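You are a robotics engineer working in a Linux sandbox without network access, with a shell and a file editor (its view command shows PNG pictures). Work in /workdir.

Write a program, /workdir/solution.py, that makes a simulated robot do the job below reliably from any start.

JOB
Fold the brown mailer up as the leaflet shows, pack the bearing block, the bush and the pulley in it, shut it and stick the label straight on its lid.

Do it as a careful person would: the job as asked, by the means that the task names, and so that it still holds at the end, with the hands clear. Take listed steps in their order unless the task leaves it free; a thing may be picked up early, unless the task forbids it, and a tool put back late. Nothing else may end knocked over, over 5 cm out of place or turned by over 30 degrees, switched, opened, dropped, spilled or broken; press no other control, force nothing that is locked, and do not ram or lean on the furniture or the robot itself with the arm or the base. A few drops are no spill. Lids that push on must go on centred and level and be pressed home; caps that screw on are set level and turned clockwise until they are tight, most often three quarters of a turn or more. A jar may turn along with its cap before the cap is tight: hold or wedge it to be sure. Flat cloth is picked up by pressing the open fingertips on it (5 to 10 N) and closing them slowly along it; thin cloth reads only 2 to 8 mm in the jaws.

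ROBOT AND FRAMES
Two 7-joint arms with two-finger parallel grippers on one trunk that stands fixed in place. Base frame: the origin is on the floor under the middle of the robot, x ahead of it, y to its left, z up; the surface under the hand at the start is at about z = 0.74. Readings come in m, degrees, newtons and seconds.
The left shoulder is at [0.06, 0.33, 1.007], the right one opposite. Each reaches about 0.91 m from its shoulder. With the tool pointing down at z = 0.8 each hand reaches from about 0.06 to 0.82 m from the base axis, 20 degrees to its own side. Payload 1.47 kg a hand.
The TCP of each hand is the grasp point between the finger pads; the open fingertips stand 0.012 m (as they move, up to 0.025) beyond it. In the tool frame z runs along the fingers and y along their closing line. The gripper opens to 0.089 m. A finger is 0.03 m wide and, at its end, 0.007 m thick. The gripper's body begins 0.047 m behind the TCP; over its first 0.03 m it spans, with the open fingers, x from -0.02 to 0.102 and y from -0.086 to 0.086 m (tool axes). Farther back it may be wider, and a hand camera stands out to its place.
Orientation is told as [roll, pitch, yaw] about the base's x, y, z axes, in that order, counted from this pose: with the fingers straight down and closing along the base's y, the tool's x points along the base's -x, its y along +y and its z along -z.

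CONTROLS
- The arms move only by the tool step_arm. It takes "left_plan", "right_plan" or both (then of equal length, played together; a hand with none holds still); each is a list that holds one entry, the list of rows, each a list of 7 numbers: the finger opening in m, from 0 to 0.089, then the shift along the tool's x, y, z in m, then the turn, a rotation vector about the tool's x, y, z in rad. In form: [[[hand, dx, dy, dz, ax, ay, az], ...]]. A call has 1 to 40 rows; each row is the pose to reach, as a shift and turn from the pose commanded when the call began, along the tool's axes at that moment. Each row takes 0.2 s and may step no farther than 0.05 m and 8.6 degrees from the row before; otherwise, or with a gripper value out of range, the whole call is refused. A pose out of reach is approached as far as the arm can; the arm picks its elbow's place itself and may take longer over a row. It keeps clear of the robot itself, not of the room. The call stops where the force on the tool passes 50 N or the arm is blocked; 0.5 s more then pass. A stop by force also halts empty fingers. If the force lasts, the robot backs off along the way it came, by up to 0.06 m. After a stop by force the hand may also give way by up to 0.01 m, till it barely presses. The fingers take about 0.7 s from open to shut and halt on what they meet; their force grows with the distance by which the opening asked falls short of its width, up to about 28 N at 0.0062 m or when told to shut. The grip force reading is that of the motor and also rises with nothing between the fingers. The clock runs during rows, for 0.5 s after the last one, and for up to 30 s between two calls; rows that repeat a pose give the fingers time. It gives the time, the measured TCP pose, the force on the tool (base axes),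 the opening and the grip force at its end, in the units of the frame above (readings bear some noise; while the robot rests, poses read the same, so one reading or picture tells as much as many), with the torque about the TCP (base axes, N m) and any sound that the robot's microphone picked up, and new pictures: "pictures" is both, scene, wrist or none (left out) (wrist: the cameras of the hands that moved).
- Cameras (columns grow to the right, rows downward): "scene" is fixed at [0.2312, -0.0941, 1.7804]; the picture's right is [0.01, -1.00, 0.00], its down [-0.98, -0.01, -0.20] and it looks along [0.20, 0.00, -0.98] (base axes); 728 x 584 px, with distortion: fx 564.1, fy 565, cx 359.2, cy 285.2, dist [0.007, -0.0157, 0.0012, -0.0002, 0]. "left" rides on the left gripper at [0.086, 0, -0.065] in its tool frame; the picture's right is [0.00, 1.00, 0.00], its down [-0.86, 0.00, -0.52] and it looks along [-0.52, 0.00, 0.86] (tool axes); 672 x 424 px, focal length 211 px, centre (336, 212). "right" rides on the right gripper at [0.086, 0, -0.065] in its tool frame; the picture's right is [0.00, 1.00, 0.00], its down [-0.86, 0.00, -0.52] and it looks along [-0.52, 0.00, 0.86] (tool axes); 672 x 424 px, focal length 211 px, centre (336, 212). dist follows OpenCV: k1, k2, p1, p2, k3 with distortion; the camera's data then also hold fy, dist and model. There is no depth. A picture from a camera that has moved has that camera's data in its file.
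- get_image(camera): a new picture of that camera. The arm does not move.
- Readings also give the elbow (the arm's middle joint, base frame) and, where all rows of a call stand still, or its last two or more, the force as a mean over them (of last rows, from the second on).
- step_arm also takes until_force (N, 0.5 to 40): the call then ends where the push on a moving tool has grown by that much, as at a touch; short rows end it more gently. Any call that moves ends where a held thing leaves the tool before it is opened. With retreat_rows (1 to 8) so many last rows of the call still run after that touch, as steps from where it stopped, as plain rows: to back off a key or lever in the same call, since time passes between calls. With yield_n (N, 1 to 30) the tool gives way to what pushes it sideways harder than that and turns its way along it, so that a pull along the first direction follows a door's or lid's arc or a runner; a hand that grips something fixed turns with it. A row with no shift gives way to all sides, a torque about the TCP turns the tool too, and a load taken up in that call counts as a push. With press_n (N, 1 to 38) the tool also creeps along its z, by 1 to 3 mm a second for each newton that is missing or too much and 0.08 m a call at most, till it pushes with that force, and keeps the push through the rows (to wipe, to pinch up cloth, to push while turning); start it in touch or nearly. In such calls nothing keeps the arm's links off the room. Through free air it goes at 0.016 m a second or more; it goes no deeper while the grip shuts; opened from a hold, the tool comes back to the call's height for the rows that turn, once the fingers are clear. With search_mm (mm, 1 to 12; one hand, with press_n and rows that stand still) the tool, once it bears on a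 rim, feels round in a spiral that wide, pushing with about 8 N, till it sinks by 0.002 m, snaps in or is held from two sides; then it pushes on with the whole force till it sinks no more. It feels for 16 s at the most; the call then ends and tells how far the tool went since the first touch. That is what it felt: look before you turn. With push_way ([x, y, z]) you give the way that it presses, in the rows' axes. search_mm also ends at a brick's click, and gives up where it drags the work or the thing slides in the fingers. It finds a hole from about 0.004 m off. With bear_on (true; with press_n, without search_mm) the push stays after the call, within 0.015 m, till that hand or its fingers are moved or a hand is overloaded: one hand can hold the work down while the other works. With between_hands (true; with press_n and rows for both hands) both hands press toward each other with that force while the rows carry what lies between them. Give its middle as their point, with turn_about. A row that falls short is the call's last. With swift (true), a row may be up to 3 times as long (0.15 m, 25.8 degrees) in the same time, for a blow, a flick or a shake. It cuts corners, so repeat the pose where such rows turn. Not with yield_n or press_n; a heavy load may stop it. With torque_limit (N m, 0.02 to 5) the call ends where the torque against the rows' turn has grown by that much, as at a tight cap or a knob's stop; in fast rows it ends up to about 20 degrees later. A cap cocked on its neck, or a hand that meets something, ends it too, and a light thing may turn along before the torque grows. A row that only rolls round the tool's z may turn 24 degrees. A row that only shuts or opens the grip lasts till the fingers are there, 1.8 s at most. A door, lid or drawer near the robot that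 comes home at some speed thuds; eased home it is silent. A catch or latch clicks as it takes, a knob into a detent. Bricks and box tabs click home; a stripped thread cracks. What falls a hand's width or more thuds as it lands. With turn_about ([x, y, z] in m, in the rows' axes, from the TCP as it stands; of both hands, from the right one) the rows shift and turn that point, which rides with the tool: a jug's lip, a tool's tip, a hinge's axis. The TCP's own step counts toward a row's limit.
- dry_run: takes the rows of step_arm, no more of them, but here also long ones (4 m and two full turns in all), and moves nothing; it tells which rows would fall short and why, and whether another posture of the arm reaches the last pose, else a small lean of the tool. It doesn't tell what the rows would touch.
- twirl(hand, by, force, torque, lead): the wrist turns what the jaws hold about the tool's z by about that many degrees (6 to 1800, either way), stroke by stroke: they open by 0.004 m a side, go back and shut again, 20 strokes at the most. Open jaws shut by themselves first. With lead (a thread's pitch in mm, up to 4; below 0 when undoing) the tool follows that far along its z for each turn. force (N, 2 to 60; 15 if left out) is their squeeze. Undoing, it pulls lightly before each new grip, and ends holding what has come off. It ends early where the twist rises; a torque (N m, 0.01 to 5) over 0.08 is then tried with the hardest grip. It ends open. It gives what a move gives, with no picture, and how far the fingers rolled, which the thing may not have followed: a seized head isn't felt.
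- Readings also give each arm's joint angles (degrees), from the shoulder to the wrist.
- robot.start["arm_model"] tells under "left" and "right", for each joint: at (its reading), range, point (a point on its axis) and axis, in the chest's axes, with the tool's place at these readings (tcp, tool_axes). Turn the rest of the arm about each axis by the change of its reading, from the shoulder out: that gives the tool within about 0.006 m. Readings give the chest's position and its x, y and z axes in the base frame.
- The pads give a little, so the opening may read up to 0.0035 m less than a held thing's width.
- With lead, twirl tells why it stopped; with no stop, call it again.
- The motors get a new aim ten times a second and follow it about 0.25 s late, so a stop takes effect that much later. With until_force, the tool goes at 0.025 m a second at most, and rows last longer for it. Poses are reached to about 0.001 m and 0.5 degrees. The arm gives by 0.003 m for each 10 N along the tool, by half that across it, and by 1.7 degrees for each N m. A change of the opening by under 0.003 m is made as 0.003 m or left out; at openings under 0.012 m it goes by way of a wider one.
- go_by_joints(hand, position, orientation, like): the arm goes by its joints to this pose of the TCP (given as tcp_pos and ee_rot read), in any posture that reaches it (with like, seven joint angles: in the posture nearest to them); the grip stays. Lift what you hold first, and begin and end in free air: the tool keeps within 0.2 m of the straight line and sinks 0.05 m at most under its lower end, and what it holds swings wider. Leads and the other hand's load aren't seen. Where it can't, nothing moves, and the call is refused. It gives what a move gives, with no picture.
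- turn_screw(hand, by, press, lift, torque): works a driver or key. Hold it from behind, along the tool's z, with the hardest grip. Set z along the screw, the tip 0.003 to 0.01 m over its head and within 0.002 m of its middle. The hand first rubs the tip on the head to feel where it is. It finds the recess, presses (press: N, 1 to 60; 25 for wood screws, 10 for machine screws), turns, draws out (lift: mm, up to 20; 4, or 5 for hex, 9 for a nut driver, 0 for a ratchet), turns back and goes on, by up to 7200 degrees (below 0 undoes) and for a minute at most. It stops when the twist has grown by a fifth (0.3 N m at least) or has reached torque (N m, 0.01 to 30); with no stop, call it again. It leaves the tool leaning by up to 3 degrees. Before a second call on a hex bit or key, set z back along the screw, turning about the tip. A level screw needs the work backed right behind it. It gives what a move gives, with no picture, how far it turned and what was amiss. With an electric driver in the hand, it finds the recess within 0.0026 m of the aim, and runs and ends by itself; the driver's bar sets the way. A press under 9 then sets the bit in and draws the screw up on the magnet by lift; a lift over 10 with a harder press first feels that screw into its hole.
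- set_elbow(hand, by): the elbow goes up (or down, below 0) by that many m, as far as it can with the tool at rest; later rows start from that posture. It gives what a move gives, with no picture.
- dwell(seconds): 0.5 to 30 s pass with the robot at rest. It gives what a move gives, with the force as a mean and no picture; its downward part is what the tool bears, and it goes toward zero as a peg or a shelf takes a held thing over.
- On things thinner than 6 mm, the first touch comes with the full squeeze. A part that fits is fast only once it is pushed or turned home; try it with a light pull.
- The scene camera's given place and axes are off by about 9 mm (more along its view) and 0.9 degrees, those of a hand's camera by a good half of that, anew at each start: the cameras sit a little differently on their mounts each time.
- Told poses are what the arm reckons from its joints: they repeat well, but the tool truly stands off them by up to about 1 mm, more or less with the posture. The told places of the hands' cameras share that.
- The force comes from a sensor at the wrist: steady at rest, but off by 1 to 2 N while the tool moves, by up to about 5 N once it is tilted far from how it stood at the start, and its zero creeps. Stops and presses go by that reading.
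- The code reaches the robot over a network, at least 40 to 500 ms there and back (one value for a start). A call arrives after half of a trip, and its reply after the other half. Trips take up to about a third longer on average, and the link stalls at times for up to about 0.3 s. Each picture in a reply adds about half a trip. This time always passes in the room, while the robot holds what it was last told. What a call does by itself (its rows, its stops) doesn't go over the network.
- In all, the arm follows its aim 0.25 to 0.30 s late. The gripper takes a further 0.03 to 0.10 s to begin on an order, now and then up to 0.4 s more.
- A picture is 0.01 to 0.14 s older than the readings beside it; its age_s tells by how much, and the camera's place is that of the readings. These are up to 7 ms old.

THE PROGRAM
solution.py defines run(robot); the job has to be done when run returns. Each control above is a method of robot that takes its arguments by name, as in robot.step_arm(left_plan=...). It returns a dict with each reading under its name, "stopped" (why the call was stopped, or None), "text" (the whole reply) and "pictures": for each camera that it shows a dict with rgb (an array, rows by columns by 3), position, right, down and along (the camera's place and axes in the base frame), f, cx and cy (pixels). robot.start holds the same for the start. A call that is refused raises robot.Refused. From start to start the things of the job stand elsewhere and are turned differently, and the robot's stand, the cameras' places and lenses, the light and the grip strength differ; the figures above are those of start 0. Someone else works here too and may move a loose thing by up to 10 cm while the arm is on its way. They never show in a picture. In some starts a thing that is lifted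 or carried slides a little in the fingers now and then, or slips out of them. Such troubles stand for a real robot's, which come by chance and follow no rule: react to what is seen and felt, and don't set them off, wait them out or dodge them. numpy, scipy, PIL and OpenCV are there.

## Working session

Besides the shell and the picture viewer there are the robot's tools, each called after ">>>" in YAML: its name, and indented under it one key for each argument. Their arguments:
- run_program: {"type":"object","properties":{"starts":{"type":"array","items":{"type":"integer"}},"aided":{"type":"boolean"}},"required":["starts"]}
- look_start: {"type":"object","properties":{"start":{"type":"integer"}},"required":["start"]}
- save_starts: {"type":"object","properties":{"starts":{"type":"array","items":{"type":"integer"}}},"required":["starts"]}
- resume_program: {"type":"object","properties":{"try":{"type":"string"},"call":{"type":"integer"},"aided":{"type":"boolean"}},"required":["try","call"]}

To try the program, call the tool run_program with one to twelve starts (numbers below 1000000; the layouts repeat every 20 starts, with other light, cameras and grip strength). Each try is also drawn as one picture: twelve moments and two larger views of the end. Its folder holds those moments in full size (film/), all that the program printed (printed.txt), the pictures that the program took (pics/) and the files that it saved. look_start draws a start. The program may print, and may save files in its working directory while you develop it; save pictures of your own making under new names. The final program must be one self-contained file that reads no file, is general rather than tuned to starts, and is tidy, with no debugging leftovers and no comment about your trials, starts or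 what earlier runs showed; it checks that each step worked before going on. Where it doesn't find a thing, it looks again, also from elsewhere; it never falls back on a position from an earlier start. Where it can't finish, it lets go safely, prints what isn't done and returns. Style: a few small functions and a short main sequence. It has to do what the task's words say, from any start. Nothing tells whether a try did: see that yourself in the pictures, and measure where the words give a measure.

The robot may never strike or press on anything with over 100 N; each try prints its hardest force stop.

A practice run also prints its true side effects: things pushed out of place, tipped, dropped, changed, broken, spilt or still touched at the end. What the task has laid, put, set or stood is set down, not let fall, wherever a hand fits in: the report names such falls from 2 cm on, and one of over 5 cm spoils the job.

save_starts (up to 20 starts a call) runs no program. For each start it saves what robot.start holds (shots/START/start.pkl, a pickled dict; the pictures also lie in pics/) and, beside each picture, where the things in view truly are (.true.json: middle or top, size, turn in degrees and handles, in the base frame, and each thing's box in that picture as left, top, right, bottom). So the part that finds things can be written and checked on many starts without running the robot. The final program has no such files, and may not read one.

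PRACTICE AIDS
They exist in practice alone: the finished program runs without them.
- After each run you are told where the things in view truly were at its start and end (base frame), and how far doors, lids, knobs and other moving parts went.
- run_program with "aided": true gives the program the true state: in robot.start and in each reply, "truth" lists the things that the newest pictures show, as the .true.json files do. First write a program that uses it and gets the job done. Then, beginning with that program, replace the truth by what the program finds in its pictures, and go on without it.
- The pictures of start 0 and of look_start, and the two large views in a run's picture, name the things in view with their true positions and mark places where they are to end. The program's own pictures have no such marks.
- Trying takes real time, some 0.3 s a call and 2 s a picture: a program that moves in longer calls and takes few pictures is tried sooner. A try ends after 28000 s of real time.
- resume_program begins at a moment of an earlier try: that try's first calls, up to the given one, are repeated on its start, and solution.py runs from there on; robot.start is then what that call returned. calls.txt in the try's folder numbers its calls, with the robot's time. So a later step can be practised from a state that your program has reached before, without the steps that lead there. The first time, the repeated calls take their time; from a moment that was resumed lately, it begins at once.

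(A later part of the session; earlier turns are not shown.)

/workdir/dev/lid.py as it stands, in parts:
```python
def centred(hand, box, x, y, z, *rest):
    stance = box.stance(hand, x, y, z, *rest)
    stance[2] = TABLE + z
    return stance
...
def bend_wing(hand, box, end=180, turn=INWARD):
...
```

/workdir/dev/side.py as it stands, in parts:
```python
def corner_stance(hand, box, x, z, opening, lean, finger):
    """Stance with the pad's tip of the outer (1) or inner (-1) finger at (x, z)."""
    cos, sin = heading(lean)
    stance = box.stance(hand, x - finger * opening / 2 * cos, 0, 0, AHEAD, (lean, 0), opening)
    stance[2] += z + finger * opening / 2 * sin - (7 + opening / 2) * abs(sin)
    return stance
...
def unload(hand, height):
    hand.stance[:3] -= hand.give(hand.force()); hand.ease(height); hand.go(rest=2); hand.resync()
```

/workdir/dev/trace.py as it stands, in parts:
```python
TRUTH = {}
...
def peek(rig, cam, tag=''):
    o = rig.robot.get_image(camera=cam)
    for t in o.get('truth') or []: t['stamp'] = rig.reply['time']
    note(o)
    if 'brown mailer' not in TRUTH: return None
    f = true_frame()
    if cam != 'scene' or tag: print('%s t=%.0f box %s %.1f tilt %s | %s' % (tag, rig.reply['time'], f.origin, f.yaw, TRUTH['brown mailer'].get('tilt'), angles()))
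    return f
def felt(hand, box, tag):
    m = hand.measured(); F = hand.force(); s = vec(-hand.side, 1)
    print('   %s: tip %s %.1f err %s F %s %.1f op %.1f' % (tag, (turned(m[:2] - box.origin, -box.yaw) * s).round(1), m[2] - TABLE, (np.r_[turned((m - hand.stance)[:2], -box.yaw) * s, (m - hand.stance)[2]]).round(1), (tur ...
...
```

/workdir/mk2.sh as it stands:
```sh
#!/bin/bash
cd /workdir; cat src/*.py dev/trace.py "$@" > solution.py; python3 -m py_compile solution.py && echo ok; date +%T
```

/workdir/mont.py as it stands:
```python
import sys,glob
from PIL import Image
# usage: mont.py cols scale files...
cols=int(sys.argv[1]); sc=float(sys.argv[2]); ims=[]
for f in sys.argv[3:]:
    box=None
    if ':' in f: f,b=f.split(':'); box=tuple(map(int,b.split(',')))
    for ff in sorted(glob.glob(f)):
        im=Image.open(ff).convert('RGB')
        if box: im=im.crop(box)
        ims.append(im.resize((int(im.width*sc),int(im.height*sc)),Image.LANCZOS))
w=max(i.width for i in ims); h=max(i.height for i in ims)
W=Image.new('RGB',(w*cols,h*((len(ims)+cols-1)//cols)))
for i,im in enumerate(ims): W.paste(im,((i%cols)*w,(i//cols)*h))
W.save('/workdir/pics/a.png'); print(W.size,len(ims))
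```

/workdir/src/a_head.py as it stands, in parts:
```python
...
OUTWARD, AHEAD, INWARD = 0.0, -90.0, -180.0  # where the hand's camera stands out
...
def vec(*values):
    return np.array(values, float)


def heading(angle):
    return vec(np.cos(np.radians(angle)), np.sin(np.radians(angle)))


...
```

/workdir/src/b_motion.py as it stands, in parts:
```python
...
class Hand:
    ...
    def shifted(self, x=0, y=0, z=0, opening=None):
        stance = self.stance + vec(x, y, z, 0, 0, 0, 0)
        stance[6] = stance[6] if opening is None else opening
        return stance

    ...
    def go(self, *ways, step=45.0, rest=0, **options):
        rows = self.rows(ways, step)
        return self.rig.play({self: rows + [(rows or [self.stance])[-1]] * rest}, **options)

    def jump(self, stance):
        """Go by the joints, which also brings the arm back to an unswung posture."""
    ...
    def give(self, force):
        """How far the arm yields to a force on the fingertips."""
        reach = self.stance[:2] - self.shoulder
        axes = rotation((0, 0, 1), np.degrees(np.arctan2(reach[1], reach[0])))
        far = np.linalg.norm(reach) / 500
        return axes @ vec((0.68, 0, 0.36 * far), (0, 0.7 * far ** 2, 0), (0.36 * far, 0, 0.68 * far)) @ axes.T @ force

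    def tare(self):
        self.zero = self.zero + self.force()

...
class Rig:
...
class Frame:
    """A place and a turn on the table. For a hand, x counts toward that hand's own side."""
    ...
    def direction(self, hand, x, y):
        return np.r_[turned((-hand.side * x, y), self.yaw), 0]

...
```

>>> resume_program:
  try: "064_start16"
  call: 202
  aided: true

```text
start 16: the program ran to its end; ended at 445 s after 48 calls; force stops 0; side effects: ship box right side is still touched; ship box right roll is still touched; ship box right inner is still touched; picture: runs/065_start16/film.png
truly, at the start (base frame, m): brown mailer middle [0.513, 0.027, 0.741], turned 136.0 degrees; bearing block middle [0.321, 0.324, 0.748], turned 22.0 degrees; brown mailer inside top [0.51, 0.024, 0.743], turned 136.0 degrees; bush middle [0.435, 0.433, 0.748], turned 132.0 degrees; pulley middle [0.582, 0.345, 0.748], turned -136.0 degrees; label middle [0.416, -0.36, 0.815], turned -90.0 degrees; brown mailer left back ear middle [0.54, -0.116, 0.741], turned to 0.0 degrees (shut 90.0, open 0.0); brown mailer back wall middle [0.454, -0.035, 0.741], turned to -0.0 degrees (shut 90.0, open 0.0); brown mailer left lid wing middle [0.475, -0.171, 0.741], turned to 0.0 degrees (shut 90.0, open 0.0); brown mailer lid middle [0.396, -0.095, 0.741], turned to -0.0 degrees (shut 90.0, open 0.0); brown mailer left outer wall middle [0.607, -0.063, 0.741], turned to -0.0 degrees (shut 90.0, open 0.0); brown mailer left wall top middle [0.632, -0.087, 0.741], turned to 0.0 degrees (shut 90.0, open 0.0); brown mailer left inner wall middle [0.657, -0.111, 0.741], turned to 0.0 degrees (shut 90.0, open 0.0); brown mailer tuck flap middle [0.34, -0.153,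 0.741], turned to -0.0 degrees (shut 90.0, open 0.0); brown mailer left front ear middle [0.657, 0.006, 0.741], turned to -0.0 degrees (shut 90.0, open 0.0); brown mailer right inner wall middle [0.369, 0.165, 0.741], turned to 0.0 degrees (shut 90.0, open 0.0)
truly, at the end (base frame, m): brown mailer middle [0.475, 0.043, 0.741], turned 105.0 degrees; bearing block middle [0.46, 0.094, 0.751], turned 13.0 degrees; brown mailer inside top [0.472, 0.042, 0.743], turned 105.0 degrees; bush middle [0.452, 0.039, 0.751], turned 148.0 degrees; pulley middle [0.496, 0.004, 0.751], turned -119.0 degrees; label middle [0.416, -0.36, 0.815], turned -90.0 degrees; brown mailer right inner wall middle [0.451, 0.132, 0.774], turned to 91.3 degrees (shut 90.0, open 0.0); brown mailer right outer wall middle [0.449, 0.138, 0.773], turned to 89.6 degrees (shut 90.0, open 0.0); brown mailer right wall top middle [0.45, 0.135, 0.805], turned to 89.1 degrees (shut 90.0, open 0.0); brown mailer right back ear middle [0.421, 0.127, 0.772], turned to 89.5 degrees (shut 90.0, open 0.0); brown mailer right front ear middle [0.479, 0.143, 0.772], turned to 89.5 degrees (shut 90.0, open 0.0); brown mailer right lid wing middle [0.395, 0.135, 0.857], turned to -0.6 degrees (shut 90.0, open 0.0); brown mailer left lid wing middle [0.469, -0.047, 0.857], turned to 93.4 degrees (shut 90.0, open 0.0); brown mailer back wall middle [0.423, 0.029, 0.773], turned to 89.8 degrees (shut 90.0, open 0.0); brown mailer front wall middle [0.528, 0.058, 0.773], turned to 89.5 degrees (shut 90.0, open 0.0); brown mailer left wall top middle [0.501, -0.049, 0.805], turned to 87.8 degrees (shut 90.0, open 0.0)
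truly, parts that move: brown mailer left back ear turns from 90 (shut) to 0 (open) degrees: 0 at the start, 0 to 0 on the way, 0 at the end; brown mailer back wall turns from 90 (shut) to 0 (open) degrees: -0 at the start, -0 to 91.2 on the way, 89.8 at the end; brown mailer left lid wing turns from 90 (shut) to 0 (open) degrees: 0 at the start, -10.4 to 172 on the way, 93.4 at the end; brown mailer lid turns from 90 (shut) to 0 (open) degrees: -0 at the start, -0 to 5.3 on the way, 1.2 at the end; brown mailer left outer wall turns from 90 (shut) to 0 (open) degrees: -0 at the start, -0 to 90.4 on the way, 89.6 at the end; brown mailer left wall top turns from 90 (shut) to 0 (open) degrees: 0 at the start, 0 to 89.6 on the way, 87.8 at the end; brown mailer left inner wall turns from 90 (shut) to 0 (open) degrees: 0 at the start, 0 to 91.4 on the way, 91.4 at the end; brown mailer tuck flap turns from 90 (shut) to 0 (open) degrees: -0 at the start, -0 to 114.3 on the way, 59.9 at the end
w=89 row=90 rwt=90
bearing block [50.26  1.6 ] 0.751 14.0 0
   grip: tip [0.7 0.5] 8.1 err [0.7 0.5 0. ] F [0.2 0. ] -0.0 op 31.4
   lifted: tip [-0.3  0.9] 118.5 err [-0.3  0.9  0.4] F [-0.   0.5] -0.1 op 31.4
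   put True: tip [ 0.4 22.7] 10.2 err [0. 0. 0.] F [0.1 0.2] 1.5 op 31.4
   open: tip [ 0.1 23.2] 9.8 err [-0.3  0.5 -0.4] F [0.1 0.1] 1.4 op 35.6
bush t=386 box [475.  44.] 105.5 tilt 0 | bw=89 fw=89 lfe=90 liw=91 llw=-1 lwt=88 lid=2 riw=89 rwt=90
bush [ 0.09 22.8 ] 0.751 147.0 0
   grip: tip [0.3 1.9] 4.0 err [ 0.3  1.9 -0.2] F [ 0.1 -0.2] -0.8 op 47.9
   lifted: tip [0.4 2.3] 114.3 err [0.4 2.3 0.1] F [0.  0.2] -0.3 op 47.9
   put False: tip [-44.5  -8.3] 7.3 err [ 0.6  0.7 -0.3] F [0.1 0.3] 0.6 op 47.9
   open: tip [-44.9  -9.5] 10.2 err [ 0.2 -0.5  2.6] F [1.4 0.5] 5.2 op 56.1
pulley t=402 box [475.  44.] 105.5 tilt 0 | bw=89 fw=89 lfe=90 liw=91 llw=-1 low=90 lwt=88 lid=2 rwt=90
pulley [-44.43 -10.49] 0.751 -119.0 0
   hold: tip [94.3 17.1] 18.3 err [-3.5 -3.5  9.2] F [-0.5  0.3] 11.5 op 9.6
held t=406 box [476.  43.] 105.8 tilt 0 | bw=90 fw=89 llw=-1 lid=2 rbe=90 rfe=90 riw=92 row=90 rwt=89
   at tuck: tip [61.9 52.1] 202.4 err [-0.1  0.1  0.4] F [-0.  0.] 0.0 op 5.3
 t=417 box [476.  43.] 105.8 tilt 0 | bw=90 fw=90 llw=-1 lwt=88 lid=2 riw=92 row=90 rwt=89
   tuck bent: tip [61.8 22.7] 153.7 err [-0.2 -0.8  1.2] F [ 0.6 -1.4] 3.5 op 5.6
 t=421 box [476.  43.] 105.9 tilt 0 | llw=-10 lwt=88 lid=5 rbe=90 rfe=90 riw=92 row=90 rwt=89 tf=114
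left t=426 box [476.  43.] 105.8 tilt 0 | bw=90 fw=90 llw=-1 lid=4 rbe=90 rfe=90 riw=92 row=90 rwt=89
behind t=430 box [476.  43.] 105.8 tilt 0 | bw=90 fw=90 llw=-1 low=90 lwt=88 lid=4 riw=92 row=90 rwt=89
   wing 50: tip [120.3  58.5] 108.1 err [ 0.4 -0.   0.1] F [2.2 1.1] -0.0 op 55.4
 t=433 box [476.  43.] 105.8 tilt 1 | bw=91 fw=90 llw=37 low=90 lwt=88 rfe=90 riw=92 row=90 rwt=89
   wing 110: tip [81.1 39.7] 108.0 err [ 0.4  0.2 -0. ] F [2.2 0.9] -0.1 op 50.5
 t=436 box [476.  43.] 105.8 tilt 0 | bw=91 liw=91 llw=112 low=90 lwt=88 lid=5 riw=91 row=90 rwt=89
   wing 150: tip [58.4 44.5] 108.0 err [-0.7 -0.2 -0. ] F [ 1.1 -0.9] 0.7 op 26.7
 t=439 box [476.  43.] 105.8 tilt 0 | liw=91 llw=149 low=90 lwt=88 lid=2 riw=91 row=90 rwt=89 tf=60
   wing 180: tip [55.4 52.1] 108.7 err [ 2.4 -0.9  0.7] F [ 4.9 -0.1] 1.9 op 7.9
 t=441 box [475.  43.] 105.5 tilt 0 | liw=91 llw=172 low=90 lwt=88 riw=91 row=90 rwt=89 tf=60
left t=444 box [475.  43.] 105.6 tilt 0 | bw=90 fw=90 llw=93 low=90 lwt=88 lid=1 riw=91 row=90 rwt=89
```

```bash
cd /workdir && tail -3 runs/065_start16/calls.txt && cat >> dev/lid.py <<'EOF'
def hold_top(hand, box, force=20):
    def stance(z, load=0):
        return corner_stance(hand, box, 96.5, z, 24, 40, -1) - np.r_[hand.give(vec(0, 0, load)), 0, 0, 0, 0]
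    hand.go(stance(120) + np.r_[box.direction(hand, 50, 0), 0, 0, 0, 0], stance(76), rest=2); hand.tare()
    hand.go(stance(66), stance(65.5, force), step=5, rest=2); felt(hand, box, 'hold top')
def on_lid(lid, u, w=0.0):
    cos, sin = heading(lid)
    return vec(54 - u * sin - w * cos, 64.5 + u * cos - w * sin)
def shut_lid(hand, box, x=0):
    def behind(lid, lean, opening, up=0.0):
        y, z = on_lid(lid, 76.5, -1.5 - up) + opening / 2 * heading(lean) * (-1, 1)
        return centred(hand, box, x, y, z, OUTWARD, (0, lean), opening)
    def pinch(lid, tuck):
        cos, sin = heading(tuck)
        gap = on_lid(lid, 104.5 + 30 * cos + 1.5 * sin, 30 * sin - 1.5 * cos) - on_lid(lid, 76.5, -1.5)
        return behind(lid, np.degrees(np.arctan2(gap[1], -gap[0])), np.linalg.norm(gap))
    start = behind(0, 20, 89, 8)
    hand.go(start + vec(0, 0, 90, 0, 0, 0, 0), start, rest=2); hand.tare(); peek(hand.rig, hand.name, 'astride')
    for tag, ways in (('30', [behind(a, 20, 89) for a in (0, 10, 20, 30)]), ('50', [behind(a, 20, 89) for a in (40, 50)]),
                      ('pinch', [behind(50, 20, 60)] + [pinch(50, t) for t in (60, 75, 90, 102, 112)]), ('in', [pinch(56, 112), pinch(62, 111), pinch(67, 107)]),
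                      ('free', [behind(68, 10, 50), behind(75, 20, 45, 1), behind(82, 20, 45, 2)]), ('home', [behind(90, 20, 45, 2), behind(93, 20, 45, 2)]), ('off', [behind(90, 20, 45, 60)])):
        hand.go(*ways, step=10, rest=2)
        felt(hand, box, tag); peek(hand.rig, hand.name, '')
EOF
cat > dev/m4.py <<'EOF'
def run(robot):
    rig = Rig(robot); L, R = rig.left, rig.right
    box = peek(rig, 'right', 'x')
    L.go(L.shifted(opening=30)); unload(L, 90)
    L.go(box.stance(L, 200, 20, 190, INWARD))
    box = peek(rig, 'left', 'x')
    R.go(box.stance(R, 200, 0, 150, AHEAD, (40, 0), 24))
    hold_top(R, box)
    bend_wing(L, box)
    L.go(box.stance(L, 200, 20, 240, INWARD), box.stance(L, 200, 20, 240, OUTWARD))
    box = peek(rig, 'left', 'x')
    shut_lid(L, box)
    robot.dwell(seconds=10); peek(rig, 'left', 'later')
EOF
./mk2.sh dev/side.py dev/pack.py dev/lid.py dev/m4.py
```

```text
248 441.7 s get_image
249 444.2 s step_arm
250 444.4 s get_image
ok
10:26:10
```

>>> resume_program:
  try: "065_start16"
  call: 249
  aided: true

```text
start 16: the program ran to its end; ended at 518 s after 41 calls; force stops 0; side effects: ship box left roll is still touched; picture: runs/066_start16/film.png
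truly, at the start (base frame, m): brown mailer middle [0.513, 0.027, 0.741], turned 136.0 degrees; bearing block middle [0.321, 0.324, 0.748], turned 22.0 degrees; brown mailer inside top [0.51, 0.024, 0.743], turned 136.0 degrees; bush middle [0.435, 0.433, 0.748], turned 132.0 degrees; pulley middle [0.582, 0.345, 0.748], turned -136.0 degrees; label middle [0.416, -0.36, 0.815], turned -90.0 degrees; brown mailer left back ear middle [0.54, -0.116, 0.741], turned to 0.0 degrees (shut 90.0, open 0.0); brown mailer back wall middle [0.454, -0.035, 0.741], turned to -0.0 degrees (shut 90.0, open 0.0); brown mailer left lid wing middle [0.475, -0.171, 0.741], turned to 0.0 degrees (shut 90.0, open 0.0); brown mailer lid middle [0.396, -0.095, 0.741], turned to -0.0 degrees (shut 90.0, open 0.0); brown mailer left outer wall middle [0.607, -0.063, 0.741], turned to -0.0 degrees (shut 90.0, open 0.0); brown mailer left wall top middle [0.632, -0.087, 0.741], turned to 0.0 degrees (shut 90.0, open 0.0); brown mailer left inner wall middle [0.657, -0.111, 0.741], turned to 0.0 degrees (shut 90.0, open 0.0); brown mailer tuck flap middle [0.34, -0.153, 0.741], turned to -0.0 degrees (shut 90.0, open 0.0); brown mailer left front ear middle [0.657, 0.006, 0.741], turned to -0.0 degrees (shut 90.0, open 0.0); brown mailer right inner wall middle [0.369, 0.165, 0.741], turned to 0.0 degrees (shut 90.0, open 0.0)
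truly, at the end (base frame, m): label middle [0.416, -0.36, 0.815], turned -90.0 degrees; brown mailer left wall top middle [0.5, -0.049, 0.805], turned to 87.9 degrees (shut 90.0, open 0.0); brown mailer left outer wall middle [0.501, -0.052, 0.773], turned to 89.7 degrees (shut 90.0, open 0.0); brown mailer left inner wall middle [0.499, -0.046, 0.774], turned to 91.5 degrees (shut 90.0, open 0.0); brown mailer lid middle [0.474, 0.042, 0.802], turned to 91.3 degrees (shut 90.0, open 0.0); brown mailer front wall middle [0.527, 0.057, 0.773], turned to 89.3 degrees (shut 90.0, open 0.0); brown mailer tuck flap middle [0.524, 0.056, 0.772], turned to 88.3 degrees (shut 90.0, open 0.0); brown mailer right wall top middle [0.45, 0.134, 0.805], turned to 87.4 degrees (shut 90.0, open 0.0); brown mailer back wall middle [0.423, 0.028, 0.773], turned to 91.1 degrees (shut 90.0, open 0.0); brown mailer right lid wing middle [0.451, 0.125, 0.779], turned to 93.6 degrees (shut 90.0, open 0.0); brown mailer right inner wall middle [0.451, 0.131, 0.774], turned to 91.9 degrees (shut 90.0, open 0.0); brown mailer right outer wall middle [0.449, 0.138, 0.773], turned to 89.6 degrees (shut 90.0, open 0.0); label feeder middle [0.466, -0.36, 0.777], turned -90.0 degrees; leaflet middle [0.824, 0.0, 0.873], turned -90.0 degrees
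truly, parts that move: brown mailer left back ear turns from 90 (shut) to 0 (open) degrees: 0 at the start, 0 to 0 on the way, 0 at the end; brown mailer back wall turns from 90 (shut) to 0 (open) degrees: -0 at the start, -0 to 91.2 on the way, 91.1 at the end; brown mailer left lid wing turns from 90 (shut) to 0 (open) degrees: 0 at the start, -10.4 to 172 on the way, 93.3 at the end; brown mailer lid turns from 90 (shut) to 0 (open) degrees: -0 at the start, -0 to 91.3 on the way, 91.3 at the end; brown mailer left outer wall turns from 90 (shut) to 0 (open) degrees: -0 at the start, -0 to 90 on the way, 89.7 at the end; brown mailer left wall top turns from 90 (shut) to 0 (open) degrees: 0 at the start, 0 to 88.5 on the way, 87.9 at the end; brown mailer left inner wall turns from 90 (shut) to 0 (open) degrees: 0 at the start, 0 to 91.5 on the way, 91.5 at the end; brown mailer tuck flap turns from 90 (shut) to 0 (open) degrees: -0 at the start, -0 to 114.3 on the way, 88.3 at the end
105.0 tilt 0 | bw=90 fw=90 llw=93 low=90 lwt=88 lid=1 riw=92 rlw=151 row=90 rwt=88 tf=47
   wing 180: tip [55.  51.9] 109.6 err [ 2.  -1.1  1.6] F [ 6.  -0.5] 2.8 op 8.3
 t=477 box [475.  43.] 105.1 tilt 0 | bw=89 fw=90 llw=93 low=90 lwt=88 riw=92 rlw=172 row=90 rwt=88 tf=47
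left t=480 box [475.  43.] 105.1 tilt 0 | bw=89 fw=90 lfe=90 liw=92 llw=93 low=90 lwt=88 lid=1 rlw=94 row=90 rwt=88
x t=484 box [475.  43.] 105.1 tilt 0 | bw=89 fw=90 liw=92 llw=93 low=90 lwt=88 lid=1 riw=92 rlw=94 tf=47
  posture t=487 left [-52, -38, 90, 129, 32, 44, 124]
astride t=487 box [475.  43.] 105.1 tilt 0 | bw=89 fw=90 llw=93 low=90 lwt=88 lid=1 riw=92 rlw=94 row=90 rwt=88 tf=47
  posture t=490 left [-66, -37, 98, 124, 33, 42, 120]
   30: tip [ -0.4 -24. ] 147.8 err [-0.4  0.8  1. ] F [0.5 2.6] 2.4 op 88.8
 t=490 box [475.  43.] 105.1 tilt 0 | bw=91 fw=90 llw=93 low=90 lwt=88 lid=26 riw=92 rlw=94 row=90 rwt=88 tf=47
  posture t=492 left [-73, -38, 103, 122, 34, 40, 118]
   50: tip [ -0.4 -45.7] 131.8 err [-0.4 -0.3  1.7] F [0.1 1.3] 3.3 op 88.8
 t=492 box [475.  43.] 105.1 tilt 0 | bw=91 fw=90 llw=93 low=90 lwt=88 lid=46 riw=92 rlw=94 row=90 rwt=88 tf=47
  posture t=496 left [-110, -40, 123, 94, 43, 84, 108]
   pinch: tip [  0.2 -21.5] 111.6 err [ 0.2 -1.3  2.4] F [ 1.4 -2.9] 3.6 op 35.3
 t=496 box [475.  43.] 105.1 tilt 0 | bw=90 fw=90 llw=93 low=90 lwt=88 lid=51 rfe=90 riw=92 rlw=94 rwt=88 tf=108
  posture t=498 left [-127, -52, 131, 76, 48, 101, 106]
   in: tip [  0.2 -32.9] 87.7 err [ 0.2 -1.6  2. ] F [ 1.4 -3.1] 2.3 op 35.3
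 t=498 box [475.  43.] 105.1 tilt 0 | bw=90 fw=90 llw=93 low=90 lwt=88 lid=67 rfe=90 riw=92 rlw=94 rwt=88 tf=104
  posture t=502 left [-74, -41, 108, 124, 40, 35, 116]
   free: tip [ -0.3 -42.2] 87.1 err [-0.3  0.2  0.8] F [-0.3  0.2] 3.1 op 44.9
 t=502 box [475.  43.] 105.1 tilt 0 | bw=91 fw=89 llw=93 low=90 lwt=88 lid=79 rfe=90 riw=92 rlw=94 rwt=88 tf=98
  posture t=504 left [-76, -42, 110, 124, 42, 34, 115]
   home: tip [ -0.3 -43.3] 72.6 err [-0.3  0.4  0.9] F [0.  0.3] 3.1 op 44.9
 t=504 box [475.  43.] 105.1 tilt 0 | bw=91 fw=89 liw=92 llw=93 low=90 lwt=88 lid=91 rfe=90 rlw=94 rwt=88 tf=88
  posture t=507 left [-69, -38, 100, 122, 35, 41, 118]
   off: tip [ -0.  -43.5] 133.8 err [-0.   0.2  0.1] F [0.6 0.4] 0.5 op 44.9
 t=507 box [475.  43.] 105.1 tilt 0 | bw=91 fw=89 liw=92 llw=93 low=90 lwt=88 lid=91 riw=92 rlw=94 rwt=87 tf=88
later t=507 box [475.  43.] 105.1 tilt 0 | bw=91 fw=89 liw=92 llw=93 low=90 lwt=88 lid=91 riw=92 rlw=94 rwt=87 tf=88
```

```bash
cd /workdir && cut -c1-200 runs/066_start16/printed.txt | head -20; tail -4 runs/066_start16/calls.txt
```

```text
x t=444 box [475.  43.] 105.6 tilt 0 | bw=90 fw=90 llw=93 low=90 lwt=88 lid=1 riw=91 row=90 rwt=89
x t=454 box [475.  43.] 105.6 tilt 0 | bw=90 fw=90 llw=93 low=90 lwt=88 lid=1 riw=91 row=90 rwt=88 tf=47
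   hold top: tip [106.7  -0.7] 55.8 err [-1.1 -7.9 12.1] F [-0.4 -2.5] 19.8 op 26.1
behind t=466 box [475.  43.] 105.6 tilt 0 | bw=90 fw=90 llw=93 low=90 lwt=88 lid=1 riw=92 row=90 rwt=88 tf=47
   wing 50: tip [119.8  58.8] 108.2 err [-0.1  0.3  0.2] F [3.1 1.5] 0.2 op 55.4
 t=469 box [476.  43.] 105.1 tilt 1 | bw=91 fw=90 liw=92 llw=93 low=90 lwt=88 lid=7 riw=92 rlw=36 row=90 rwt=88
   wing 110: tip [81.1 39.9] 108.7 err [0.4 0.4 0.7] F [3.1 1.1] 0.0 op 50.8
 t=472 box [476.  43.] 105.0 tilt 1 | bw=91 llw=93 low=90 lwt=88 lid=5 riw=92 rlw=113 row=90 rwt=88 tf=47
   wing 150: tip [59.1 45.1] 108.4 err [-0.1  0.4  0.4] F [ 2.  -0.2] 0.3 op 26.7
 t=474 box [476.  43.] 105.0 tilt 0 | bw=90 fw=90 llw=93 low=90 lwt=88 lid=1 riw=92 rlw=151 row=90 rwt=88 tf=47
   wing 180: tip [55.  51.9] 109.6 err [ 2.  -1.1  1.6] F [ 6.  -0.5] 2.8 op 8.3
 t=477 box [475.  43.] 105.1 tilt 0 | bw=89 fw=90 llw=93 low=90 lwt=88 riw=92 rlw=172 row=90 rwt=88 tf=47
left t=480 box [475.  43.] 105.1 tilt 0 | bw=89 fw=90 lfe=90 liw=92 llw=93 low=90 lwt=88 lid=1 rlw=94 row=90 rwt=88
x t=484 box [475.  43.] 105.1 tilt 0 | bw=89 fw=90 liw=92 llw=93 low=90 lwt=88 lid=1 riw=92 rlw=94 tf=47
  posture t=487 left [-52, -38, 90, 129, 32, 44, 124]
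astride t=487 box [475.  43.] 105.1 tilt 0 | bw=89 fw=90 llw=93 low=90 lwt=88 lid=1 riw=92 rlw=94 row=90 rwt=88 tf=47
  posture t=490 left [-66, -37, 98, 124, 33, 42, 120]
   30: tip [ -0.4 -24. ] 147.8 err [-0.4  0.8  1. ] F [0.5 2.6] 2.4 op 88.8
 t=490 box [475.  43.] 105.1 tilt 0 | bw=91 fw=90 llw=93 low=90 lwt=88 lid=26 riw=92 rlw=94 row=90 rwt=88 tf=47
  posture t=492 left [-73, -38, 103, 122, 34, 40, 118]
287 506.7 s step_arm
288 506.9 s get_image
289 517.7 s dwell
290 518.0 s get_image
```

View /workdir/runs/066_start16/film.png

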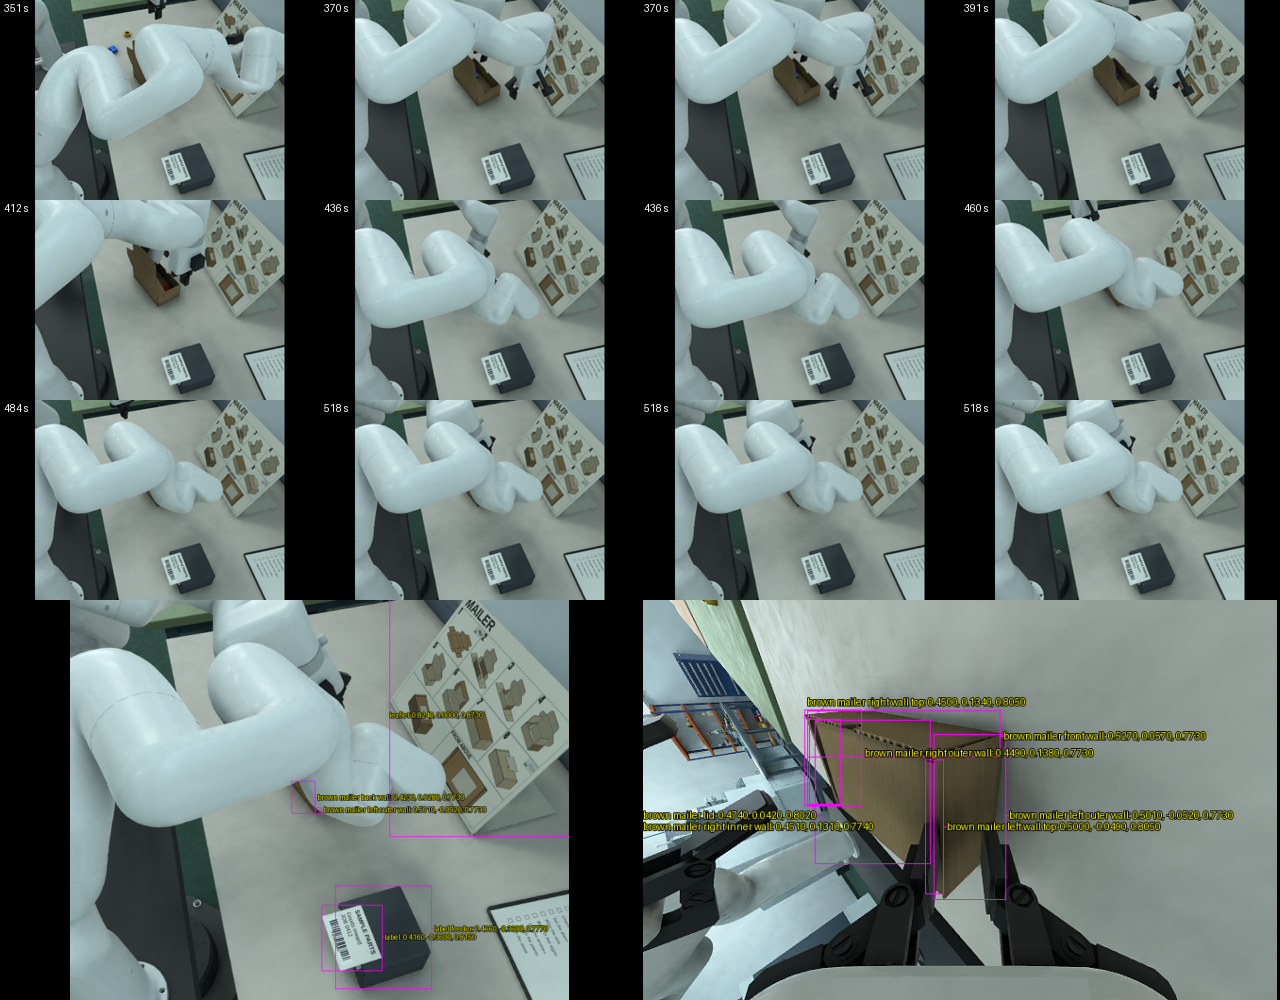

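```bash
cd /workdir && cat > dev/m4.py <<'EOF'
def run(robot):
    rig = Rig(robot); L, R = rig.left, rig.right
    box = peek(rig, 'left', 'x')
    unload(R, 60)
    L.go(box.stance(L, 200, -20, 200, OUTWARD))
    lab = Frame(416, -360, 90)
    R.go(lab.stance(R, 0, 0, 200, OUTWARD, (0, 0), 60))
    R.jump(lab.stance(R, 0, 0, 200, OUTWARD, (0, 0), 60))
    peek(rig, 'right', 'above')
    print(TRUTH['label'], TRUTH.get('label feeder'))
    R.go(lab.stance(R, 130, 30, 200, INWARD, (60, 0), 89), lab.stance(R, 130, 30, 100, INWARD, (80, 0), 89))
    peek(rig, 'right', 'above')
    R.go(centred(R, lab, 110, 30, 85, AHEAD, (90, 0), 40), centred(R, lab, 90, 30, 75, AHEAD, (90, 0), 40))
    peek(rig, 'right', 'side')
    R.go(centred(R, lab, 90, 110, 68, AHEAD, (90, 0), 40))
    peek(rig, 'right', 'side')
    print(rig.reply['right_joint angles'])
EOF
./mk2.sh dev/side.py dev/pack.py dev/lid.py dev/m4.py
```

```text
ok
10:31:33
```

>>> resume_program:
  try: "066_start16"
  call: 289
  aided: true

```text
start 16: the program ran to its end; ended at 541 s after 13 calls; force stops 0; side effects: none; picture: runs/067_start16/film.png
truly, at the start (base frame, m): brown mailer middle [0.513, 0.027, 0.741], turned 136.0 degrees; bearing block middle [0.321, 0.324, 0.748], turned 22.0 degrees; brown mailer inside top [0.51, 0.024, 0.743], turned 136.0 degrees; bush middle [0.435, 0.433, 0.748], turned 132.0 degrees; pulley middle [0.582, 0.345, 0.748], turned -136.0 degrees; label middle [0.416, -0.36, 0.815], turned -90.0 degrees; brown mailer left back ear middle [0.54, -0.116, 0.741], turned to 0.0 degrees (shut 90.0, open 0.0); brown mailer back wall middle [0.454, -0.035, 0.741], turned to -0.0 degrees (shut 90.0, open 0.0); brown mailer left lid wing middle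 [0.475, -0.171, 0.741], turned to 0.0 degrees (shut 90.0, open 0.0); brown mailer lid middle [0.396, -0.095, 0.741], turned to -0.0 degrees (shut 90.0, open 0.0); brown mailer left outer wall middle [0.607, -0.063, 0.741], turned to -0.0 degrees (shut 90.0, open 0.0); brown mailer left wall top middle [0.632, -0.087, 0.741], turned to 0.0 degrees (shut 90.0, open 0.0); brown mailer left inner wall middle [0.657, -0.111, 0.741], turned to 0.0 degrees (shut 90.0, open 0.0); brown mailer tuck flap middle [0.34, -0.153, 0.741], turned to -0.0 degrees (shut 90.0, open 0.0); brown mailer left front ear middle [0.657, 0.006, 0.741], turned to -0.0 degrees (shut 90.0, open 0.0); brown mailer right inner wall middle [0.369, 0.165, 0.741], turned to 0.0 degrees (shut 90.0, open 0.0)
truly, at the end (base frame, m): label middle [0.416, -0.36, 0.815], turned -90.0 degrees; brown mailer right wall top middle [0.45, 0.134, 0.805], turned to 87.4 degrees (shut 90.0, open 0.0); label feeder middle [0.466, -0.36, 0.777], turned -90.0 degrees; brown mailer right outer wall middle [0.449, 0.138, 0.773], turned to 89.6 degrees (shut 90.0, open 0.0); brown mailer right lid wing middle [0.451, 0.125, 0.779], turned to 93.6 degrees (shut 90.0, open 0.0); brown mailer right inner wall middle [0.451, 0.131, 0.774], turned to 91.9 degrees (shut 90.0, open 0.0); brown mailer lid middle [0.475, 0.043, 0.802], turned to 91.3 degrees (shut 90.0, open 0.0); brown mailer front wall middle [0.527, 0.057, 0.773], turned to 89.3 degrees (shut 90.0, open 0.0); brown mailer tuck flap middle [0.525, 0.056, 0.772], turned to 88.3 degrees (shut 90.0, open 0.0); brown mailer back wall middle [0.424, 0.028, 0.773], turned to 91.0 degrees (shut 90.0, open 0.0); brown mailer left wall top middle [0.5, -0.049,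 0.805], turned to 87.8 degrees (shut 90.0, open 0.0); brown mailer left lid wing middle [0.497, -0.04, 0.779], turned to 93.3 degrees (shut 90.0, open 0.0); brown mailer left inner wall middle [0.499, -0.045, 0.774], turned to 91.5 degrees (shut 90.0, open 0.0); brown mailer left outer wall middle [0.501, -0.052, 0.773], turned to 89.6 degrees (shut 90.0, open 0.0)
truly, parts that move: brown mailer left back ear turns from 90 (shut) to 0 (open) degrees: 0 at the start, 0 to 0 on the way, 0 at the end; brown mailer back wall turns from 90 (shut) to 0 (open) degrees: -0 at the start, -0 to 91.2 on the way, 91 at the end; brown mailer left lid wing turns from 90 (shut) to 0 (open) degrees: 0 at the start, 0 to 93.4 on the way, 93.3 at the end; brown mailer lid turns from 90 (shut) to 0 (open) degrees: -0 at the start, -0 to 91.3 on the way, 91.3 at the end; brown mailer left outer wall turns from 90 (shut) to 0 (open) degrees: -0 at the start, -0 to 90 on the way, 89.6 at the end; brown mailer left wall top turns from 90 (shut) to 0 (open) degrees: 0 at the start, 0 to 87.9 on the way, 87.8 at the end; brown mailer left inner wall turns from 90 (shut) to 0 (open) degrees: 0 at the start, 0 to 91.5 on the way, 91.5 at the end; brown mailer tuck flap turns from 90 (shut) to 0 (open) degrees: -0 at the start, -0 to 107.5 on the way, 88.3 at the end
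x t=518 box [475.  43.] 105.1 tilt 0 | bw=91 fw=89 liw=92 llw=93 low=90 lwt=88 lid=91 riw=92 rlw=94 row=90 rwt=87 tf=88
above t=529 box [475.  43.] 105.0 tilt 0 | bw=91 fw=89 liw=92 low=90 lwt=88 lid=91 riw=92 rlw=94 row=90 rwt=87 tf=88
{'name': 'label', 'centre': [0.416, -0.36, 0.815], 'size': [0.09, 0.066, 0.0], 'yaw': -90.0, 'tilt': 0, 'foot_top_z': [0.815, 0.816], 'stamp': 528.8} {'name': 'label feeder', 'centre': [0.466, -0.36, 0.777], 'size': [0.12, 0.118, 0.075], 'yaw': -90.0, 'tilt': 0, 'foot_top_z': [0.74, 0.815], 'stamp': 528.8}
above t=535 box [475.  43.] 105.0 tilt 0 | bw=91 fw=89 liw=92 low=90 lwt=88 lid=91 riw=92 rlw=94 row=90 rwt=87 tf=88
side t=539 box [475.  43.] 105.0 tilt 0 | bw=91 fw=89 liw=92 low=90 lwt=88 lid=91 riw=92 rlw=94 row=90 rwt=87 tf=88
side t=540 box [475.  43.] 105.0 tilt 0 | bw=91 fw=89 liw=92 low=90 lwt=88 lid=91 riw=92 rlw=94 row=90 rwt=87 tf=88
[-31.9, 52.7, -29.7, 108.1, 43.1, 121.9, -92.7]
```

```bash
cd /workdir && python3 mont.py 2 1.0 'runs/067_start16/pics/*right.png'
```

```text
(1344, 848) 4
```

View /workdir/pics/a.png

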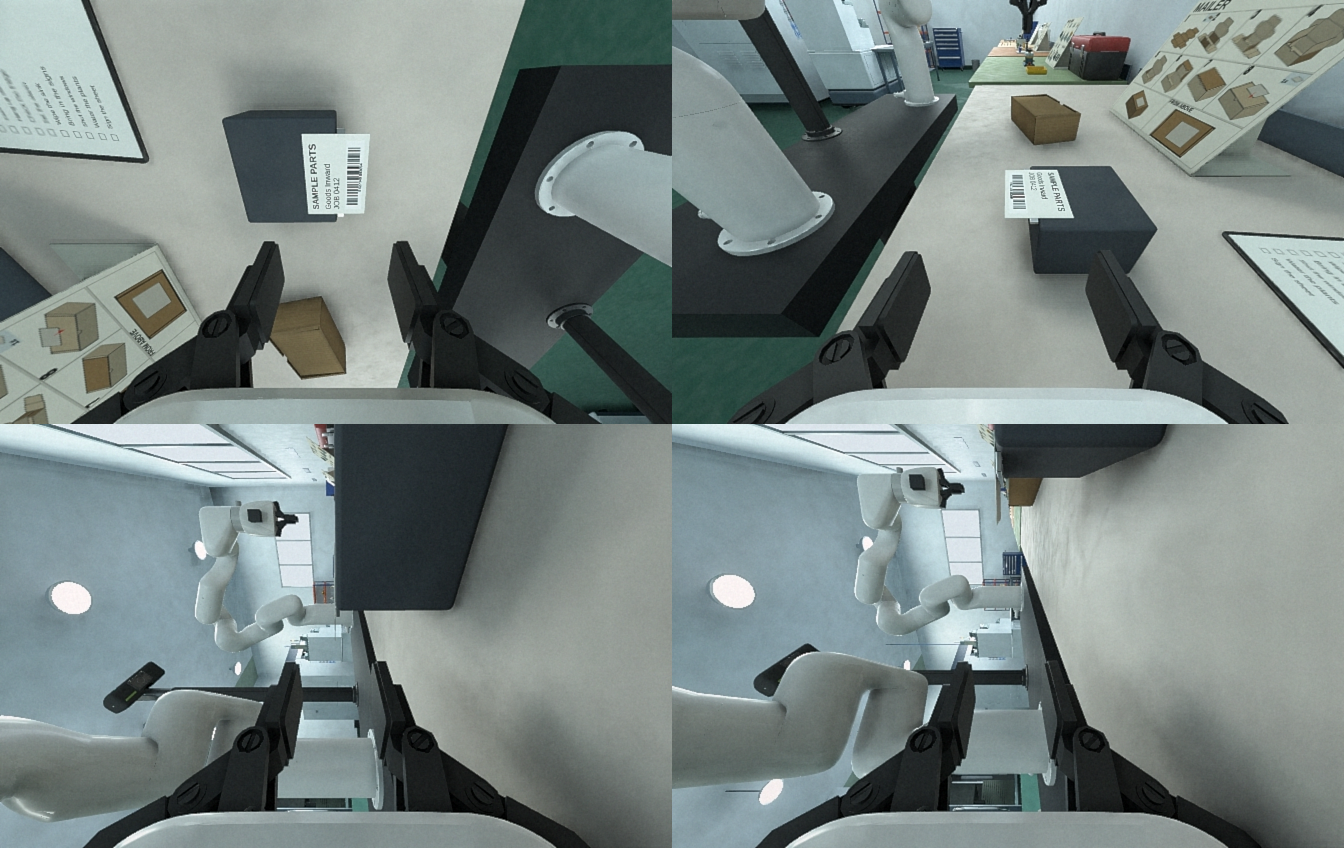

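```bash
cd /workdir && cat > dev/rectlib.py <<'EOF'
import cv2, numpy as np, json, glob
def rect(f,origin,ex,ey,xr,yr,s,grid=20):
    f=f.replace('.png','')
    im=cv2.imread(f+'.png'); k=json.load(open(f+'.json'))
    xs,ys=np.meshgrid(np.arange(*xr,1/s),np.arange(yr[1],yr[0],-1/s))
    P=(np.array(origin)+xs[...,None]*np.array(ex)+ys[...,None]*np.array(ey))/1000-k['position']
    w=P@k['along']; u=k['cx']+k['f']*(P@k['right'])/w; v=k['cy']+k['f']*(P@k['down'])/w
    a=cv2.remap(im,u.astype('f4'),v.astype('f4'),cv2.INTER_CUBIC)
    if grid:
        for x in range(xr[0],xr[1],grid): cv2.line(a,(int((x-xr[0])*s),0),(int((x-xr[0])*s),2000),(0,0,255)); cv2.putText(a,str(x),(int((x-xr[0])*s),15),0,0.4,(0,0,255))
        for y in range(yr[0],yr[1],grid): cv2.line(a,(0,int((yr[1]-y)*s)),(2000,int((yr[1]-y)*s)),(0,0,255)); cv2.putText(a,str(y),(2,int((yr[1]-y)*s)),0,0.4,(0,0,255))
    return a
EOF
python3 - <<'EOF'
exec(open('dev/rectlib.py').read())
fs=sorted(glob.glob('runs/067_start16/pics/*right.png'))
a=rect(fs[0],(416,-360,815),(0,-1,0),(1,0,0),(-80,80),(-60,120),3)
b=rect(fs[3],(416,-405,815),(-1,0,0),(0,0,1),(-40,60),(-40,80),4.5)
cv2.imwrite('pics/a.png',np.hstack([a,b]))
EOF
```

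```text
(no output)
```

View /workdir/pics/a.png

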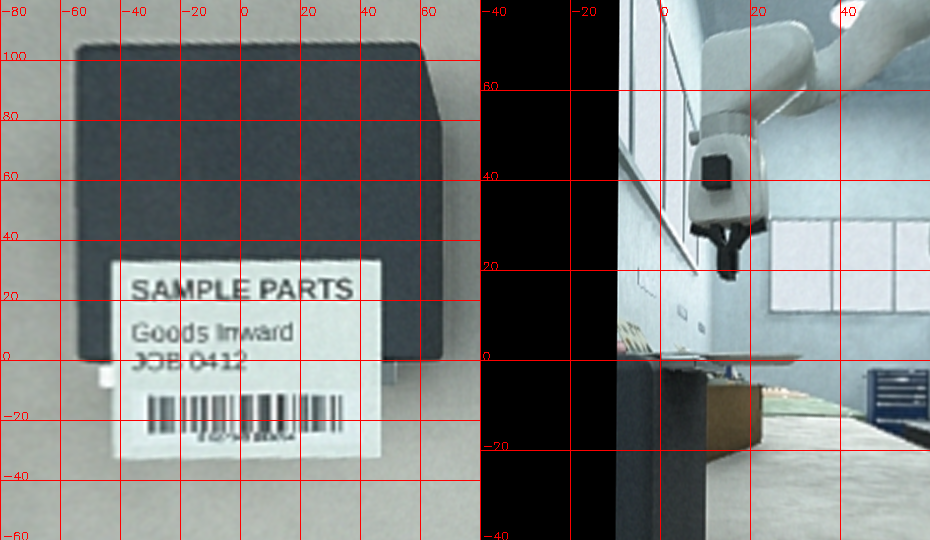

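```bash
cd /workdir && cat > dev/m4.py <<'EOF'
def show(rig, cam, tag):
    peek(rig, cam, ''); t = TRUTH['label']; print(tag, t['centre'], t['size'], t['yaw'], t['tilt'], t['foot_top_z'], [k for k in t if k not in ('name','centre','size','yaw','tilt','foot_top_z','stamp')])
def run(robot):
    rig = Rig(robot); L, R = rig.left, rig.right
    box = Frame(475, 43, 105)
    lab = Frame(416, -360, 90)
    def st(x, y, z, op, lean=90): return centred(R, lab, x, y, z, AHEAD, (lean, 0), op)
    L.go(lab.stance(L, 200, -30, 200, OUTWARD, (50, 0), 89))
    R.go(st(80, 28, 75, 30), (st(25, 28, 75, 30), 15), rest=2); R.tare()
    R.go(st(25, 28, 75, 0)); felt(R, lab, 'pinch'); show(rig, 'left', 'pinched')
    R.go(st(25, 28, 85, 0), step=3, rest=2); felt(R, lab, 'up'); show(rig, 'left', 'up10')
    R.go(st(25, 35, 110, 0), step=5, rest=2); felt(R, lab, 'up'); show(rig, 'left', 'up35')
    R.go(st(-30, 35, 150, 0), step=15, rest=4); felt(R, lab, 'up'); show(rig, 'left', 'away'); peek(rig, 'right', ''); peek(rig, 'scene', '')
    R.go(st(-30, 35, 170, 0, 55), step=15, rest=4); felt(R, lab, 'up'); show(rig, 'left', 'tilted')
EOF
./mk2.sh dev/side.py dev/pack.py dev/lid.py dev/m4.py; tail -5 runs/067_start16/calls.txt
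```

```text
ok
10:34:48
298 535.5 s get_image
299 539.0 s step_arm
300 539.2 s get_image
301 540.5 s step_arm
302 540.9 s get_image
```

>>> resume_program:
  try: "067_start16"
  call: 299
  aided: true

```text
start 16: the program ran to its end; ended at 558 s after 14 calls; force stops 0; side effects: ship label is still touched; picture: runs/068_start16/film.png
truly, at the start (base frame, m): brown mailer middle [0.513, 0.027, 0.741], turned 136.0 degrees; bearing block middle [0.321, 0.324, 0.748], turned 22.0 degrees; brown mailer inside top [0.51, 0.024, 0.743], turned 136.0 degrees; bush middle [0.435, 0.433, 0.748], turned 132.0 degrees; pulley middle [0.582, 0.345, 0.748], turned -136.0 degrees; label middle [0.416, -0.36, 0.815], turned -90.0 degrees; brown mailer left back ear middle [0.54, -0.116, 0.741], turned to 0.0 degrees (shut 90.0, open 0.0); brown mailer back wall middle [0.454, -0.035, 0.741], turned to -0.0 degrees (shut 90.0, open 0.0); brown mailer left lid wing middle [0.475, -0.171, 0.741], turned to 0.0 degrees (shut 90.0, open 0.0); brown mailer lid middle [0.396, -0.095, 0.741], turned to -0.0 degrees (shut 90.0, open 0.0); brown mailer left outer wall middle [0.607, -0.063, 0.741], turned to -0.0 degrees (shut 90.0, open 0.0); brown mailer left wall top middle [0.632, -0.087, 0.741], turned to 0.0 degrees (shut 90.0, open 0.0); brown mailer left inner wall middle [0.657, -0.111, 0.741], turned to 0.0 degrees (shut 90.0, open 0.0); brown mailer tuck flap middle [0.34, -0.153, 0.741], turned to -0.0 degrees (shut 90.0, open 0.0); brown mailer left front ear middle [0.657, 0.006, 0.741], turned to -0.0 degrees (shut 90.0, open 0.0); brown mailer right inner wall middle [0.369, 0.165, 0.741], turned to 0.0 degrees (shut 90.0, open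 0.0)
truly, at the end (base frame, m): label middle [0.409, -0.312, 0.89], turned -90.0 degrees; label feeder middle [0.466, -0.359, 0.777], turned -90.0 degrees; brown mailer left wall top middle [0.5, -0.049, 0.805], turned to 87.8 degrees (shut 90.0, open 0.0); brown mailer left lid wing middle [0.497, -0.04, 0.779], turned to 93.3 degrees (shut 90.0, open 0.0); brown mailer left outer wall middle [0.501, -0.052, 0.773], turned to 89.6 degrees (shut 90.0, open 0.0); brown mailer lid middle [0.475, 0.043, 0.802], turned to 91.3 degrees (shut 90.0, open 0.0); brown mailer back wall middle [0.424, 0.028, 0.773], turned to 91.0 degrees (shut 90.0, open 0.0); brown mailer front wall middle [0.527, 0.057, 0.773], turned to 89.3 degrees (shut 90.0, open 0.0); brown mailer right wall top middle [0.45, 0.134, 0.805], turned to 87.4 degrees (shut 90.0, open 0.0); brown mailer right inner wall middle [0.451, 0.131, 0.774], turned to 91.9 degrees (shut 90.0, open 0.0); brown mailer right outer wall middle [0.449, 0.138, 0.773], turned to 89.6 degrees (shut 90.0, open 0.0); leaflet middle [0.824, 0.0, 0.873], turned -90.0 degrees
truly, parts that move: brown mailer left back ear turns from 90 (shut) to 0 (open) degrees: 0 at the start, 0 to 0 on the way, 0 at the end; brown mailer back wall turns from 90 (shut) to 0 (open) degrees: -0 at the start, -0 to 91.1 on the way, 91 at the end; brown mailer left lid wing turns from 90 (shut) to 0 (open) degrees: 0 at the start, 0 to 93.3 on the way, 93.3 at the end; brown mailer lid turns from 90 (shut) to 0 (open) degrees: -0 at the start, -0 to 91.3 on the way, 91.3 at the end; brown mailer left outer wall turns from 90 (shut) to 0 (open) degrees: -0 at the start, -0 to 89.7 on the way, 89.6 at the end; brown mailer left wall top turns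 from 90 (shut) to 0 (open) degrees: 0 at the start, 0 to 87.9 on the way, 87.8 at the end; brown mailer left inner wall turns from 90 (shut) to 0 (open) degrees: 0 at the start, 0 to 91.5 on the way, 91.5 at the end; brown mailer tuck flap turns from 90 (shut) to 0 (open) degrees: -0 at the start, -0 to 88.3 on the way, 88.3 at the end
   pinch: tip [25.3 27.9] 75.6 err [ 0.3 -0.1  0.6] F [ 0.6 -0.2] 1.2 op 0.3
pinched [0.416, -0.36, 0.816] [0.09, 0.066, 0.0] -90.0 0 [0.815, 0.816] []
   up: tip [24.4 27.8] 85.7 err [-0.6 -0.2  0.7] F [-0.1  0.2] 0.5 op 0.3
up10 [0.416, -0.359, 0.821] [0.09, 0.066, 0.0] -90.0 8 [0.815, 0.827] []
   up: tip [25.2 34.9] 110.5 err [ 0.2 -0.1  0.5] F [0.1 0.5] 0.5 op 0.3
up35 [0.408, -0.36, 0.844] [0.09, 0.066, 0.0] -89.0 12 [0.834, 0.854] []
   up: tip [-30.   35.2] 150.0 err [-0.   0.2  0. ] F [-0.1  0.2] 0.3 op 0.3
away [0.408, -0.305, 0.883] [0.09, 0.066, 0.0] -89.0 12 [0.874, 0.893] []
   up: tip [-30.7  34.8] 170.1 err [-0.7 -0.2  0.1] F [ 0.1 -0.5] 0.0 op 0.3
tilted [0.409, -0.312, 0.89] [0.09, 0.066, 0.0] -90.0 42 [0.859, 0.921] []
```

```bash
cd /workdir && python3 mont.py 2 1.0 'runs/068_start16/pics/*left.png:0,0,672,340' 'runs/068_start16/pics/*right.png:0,40,672,380'
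```

```text
(1344, 1020) 6
```

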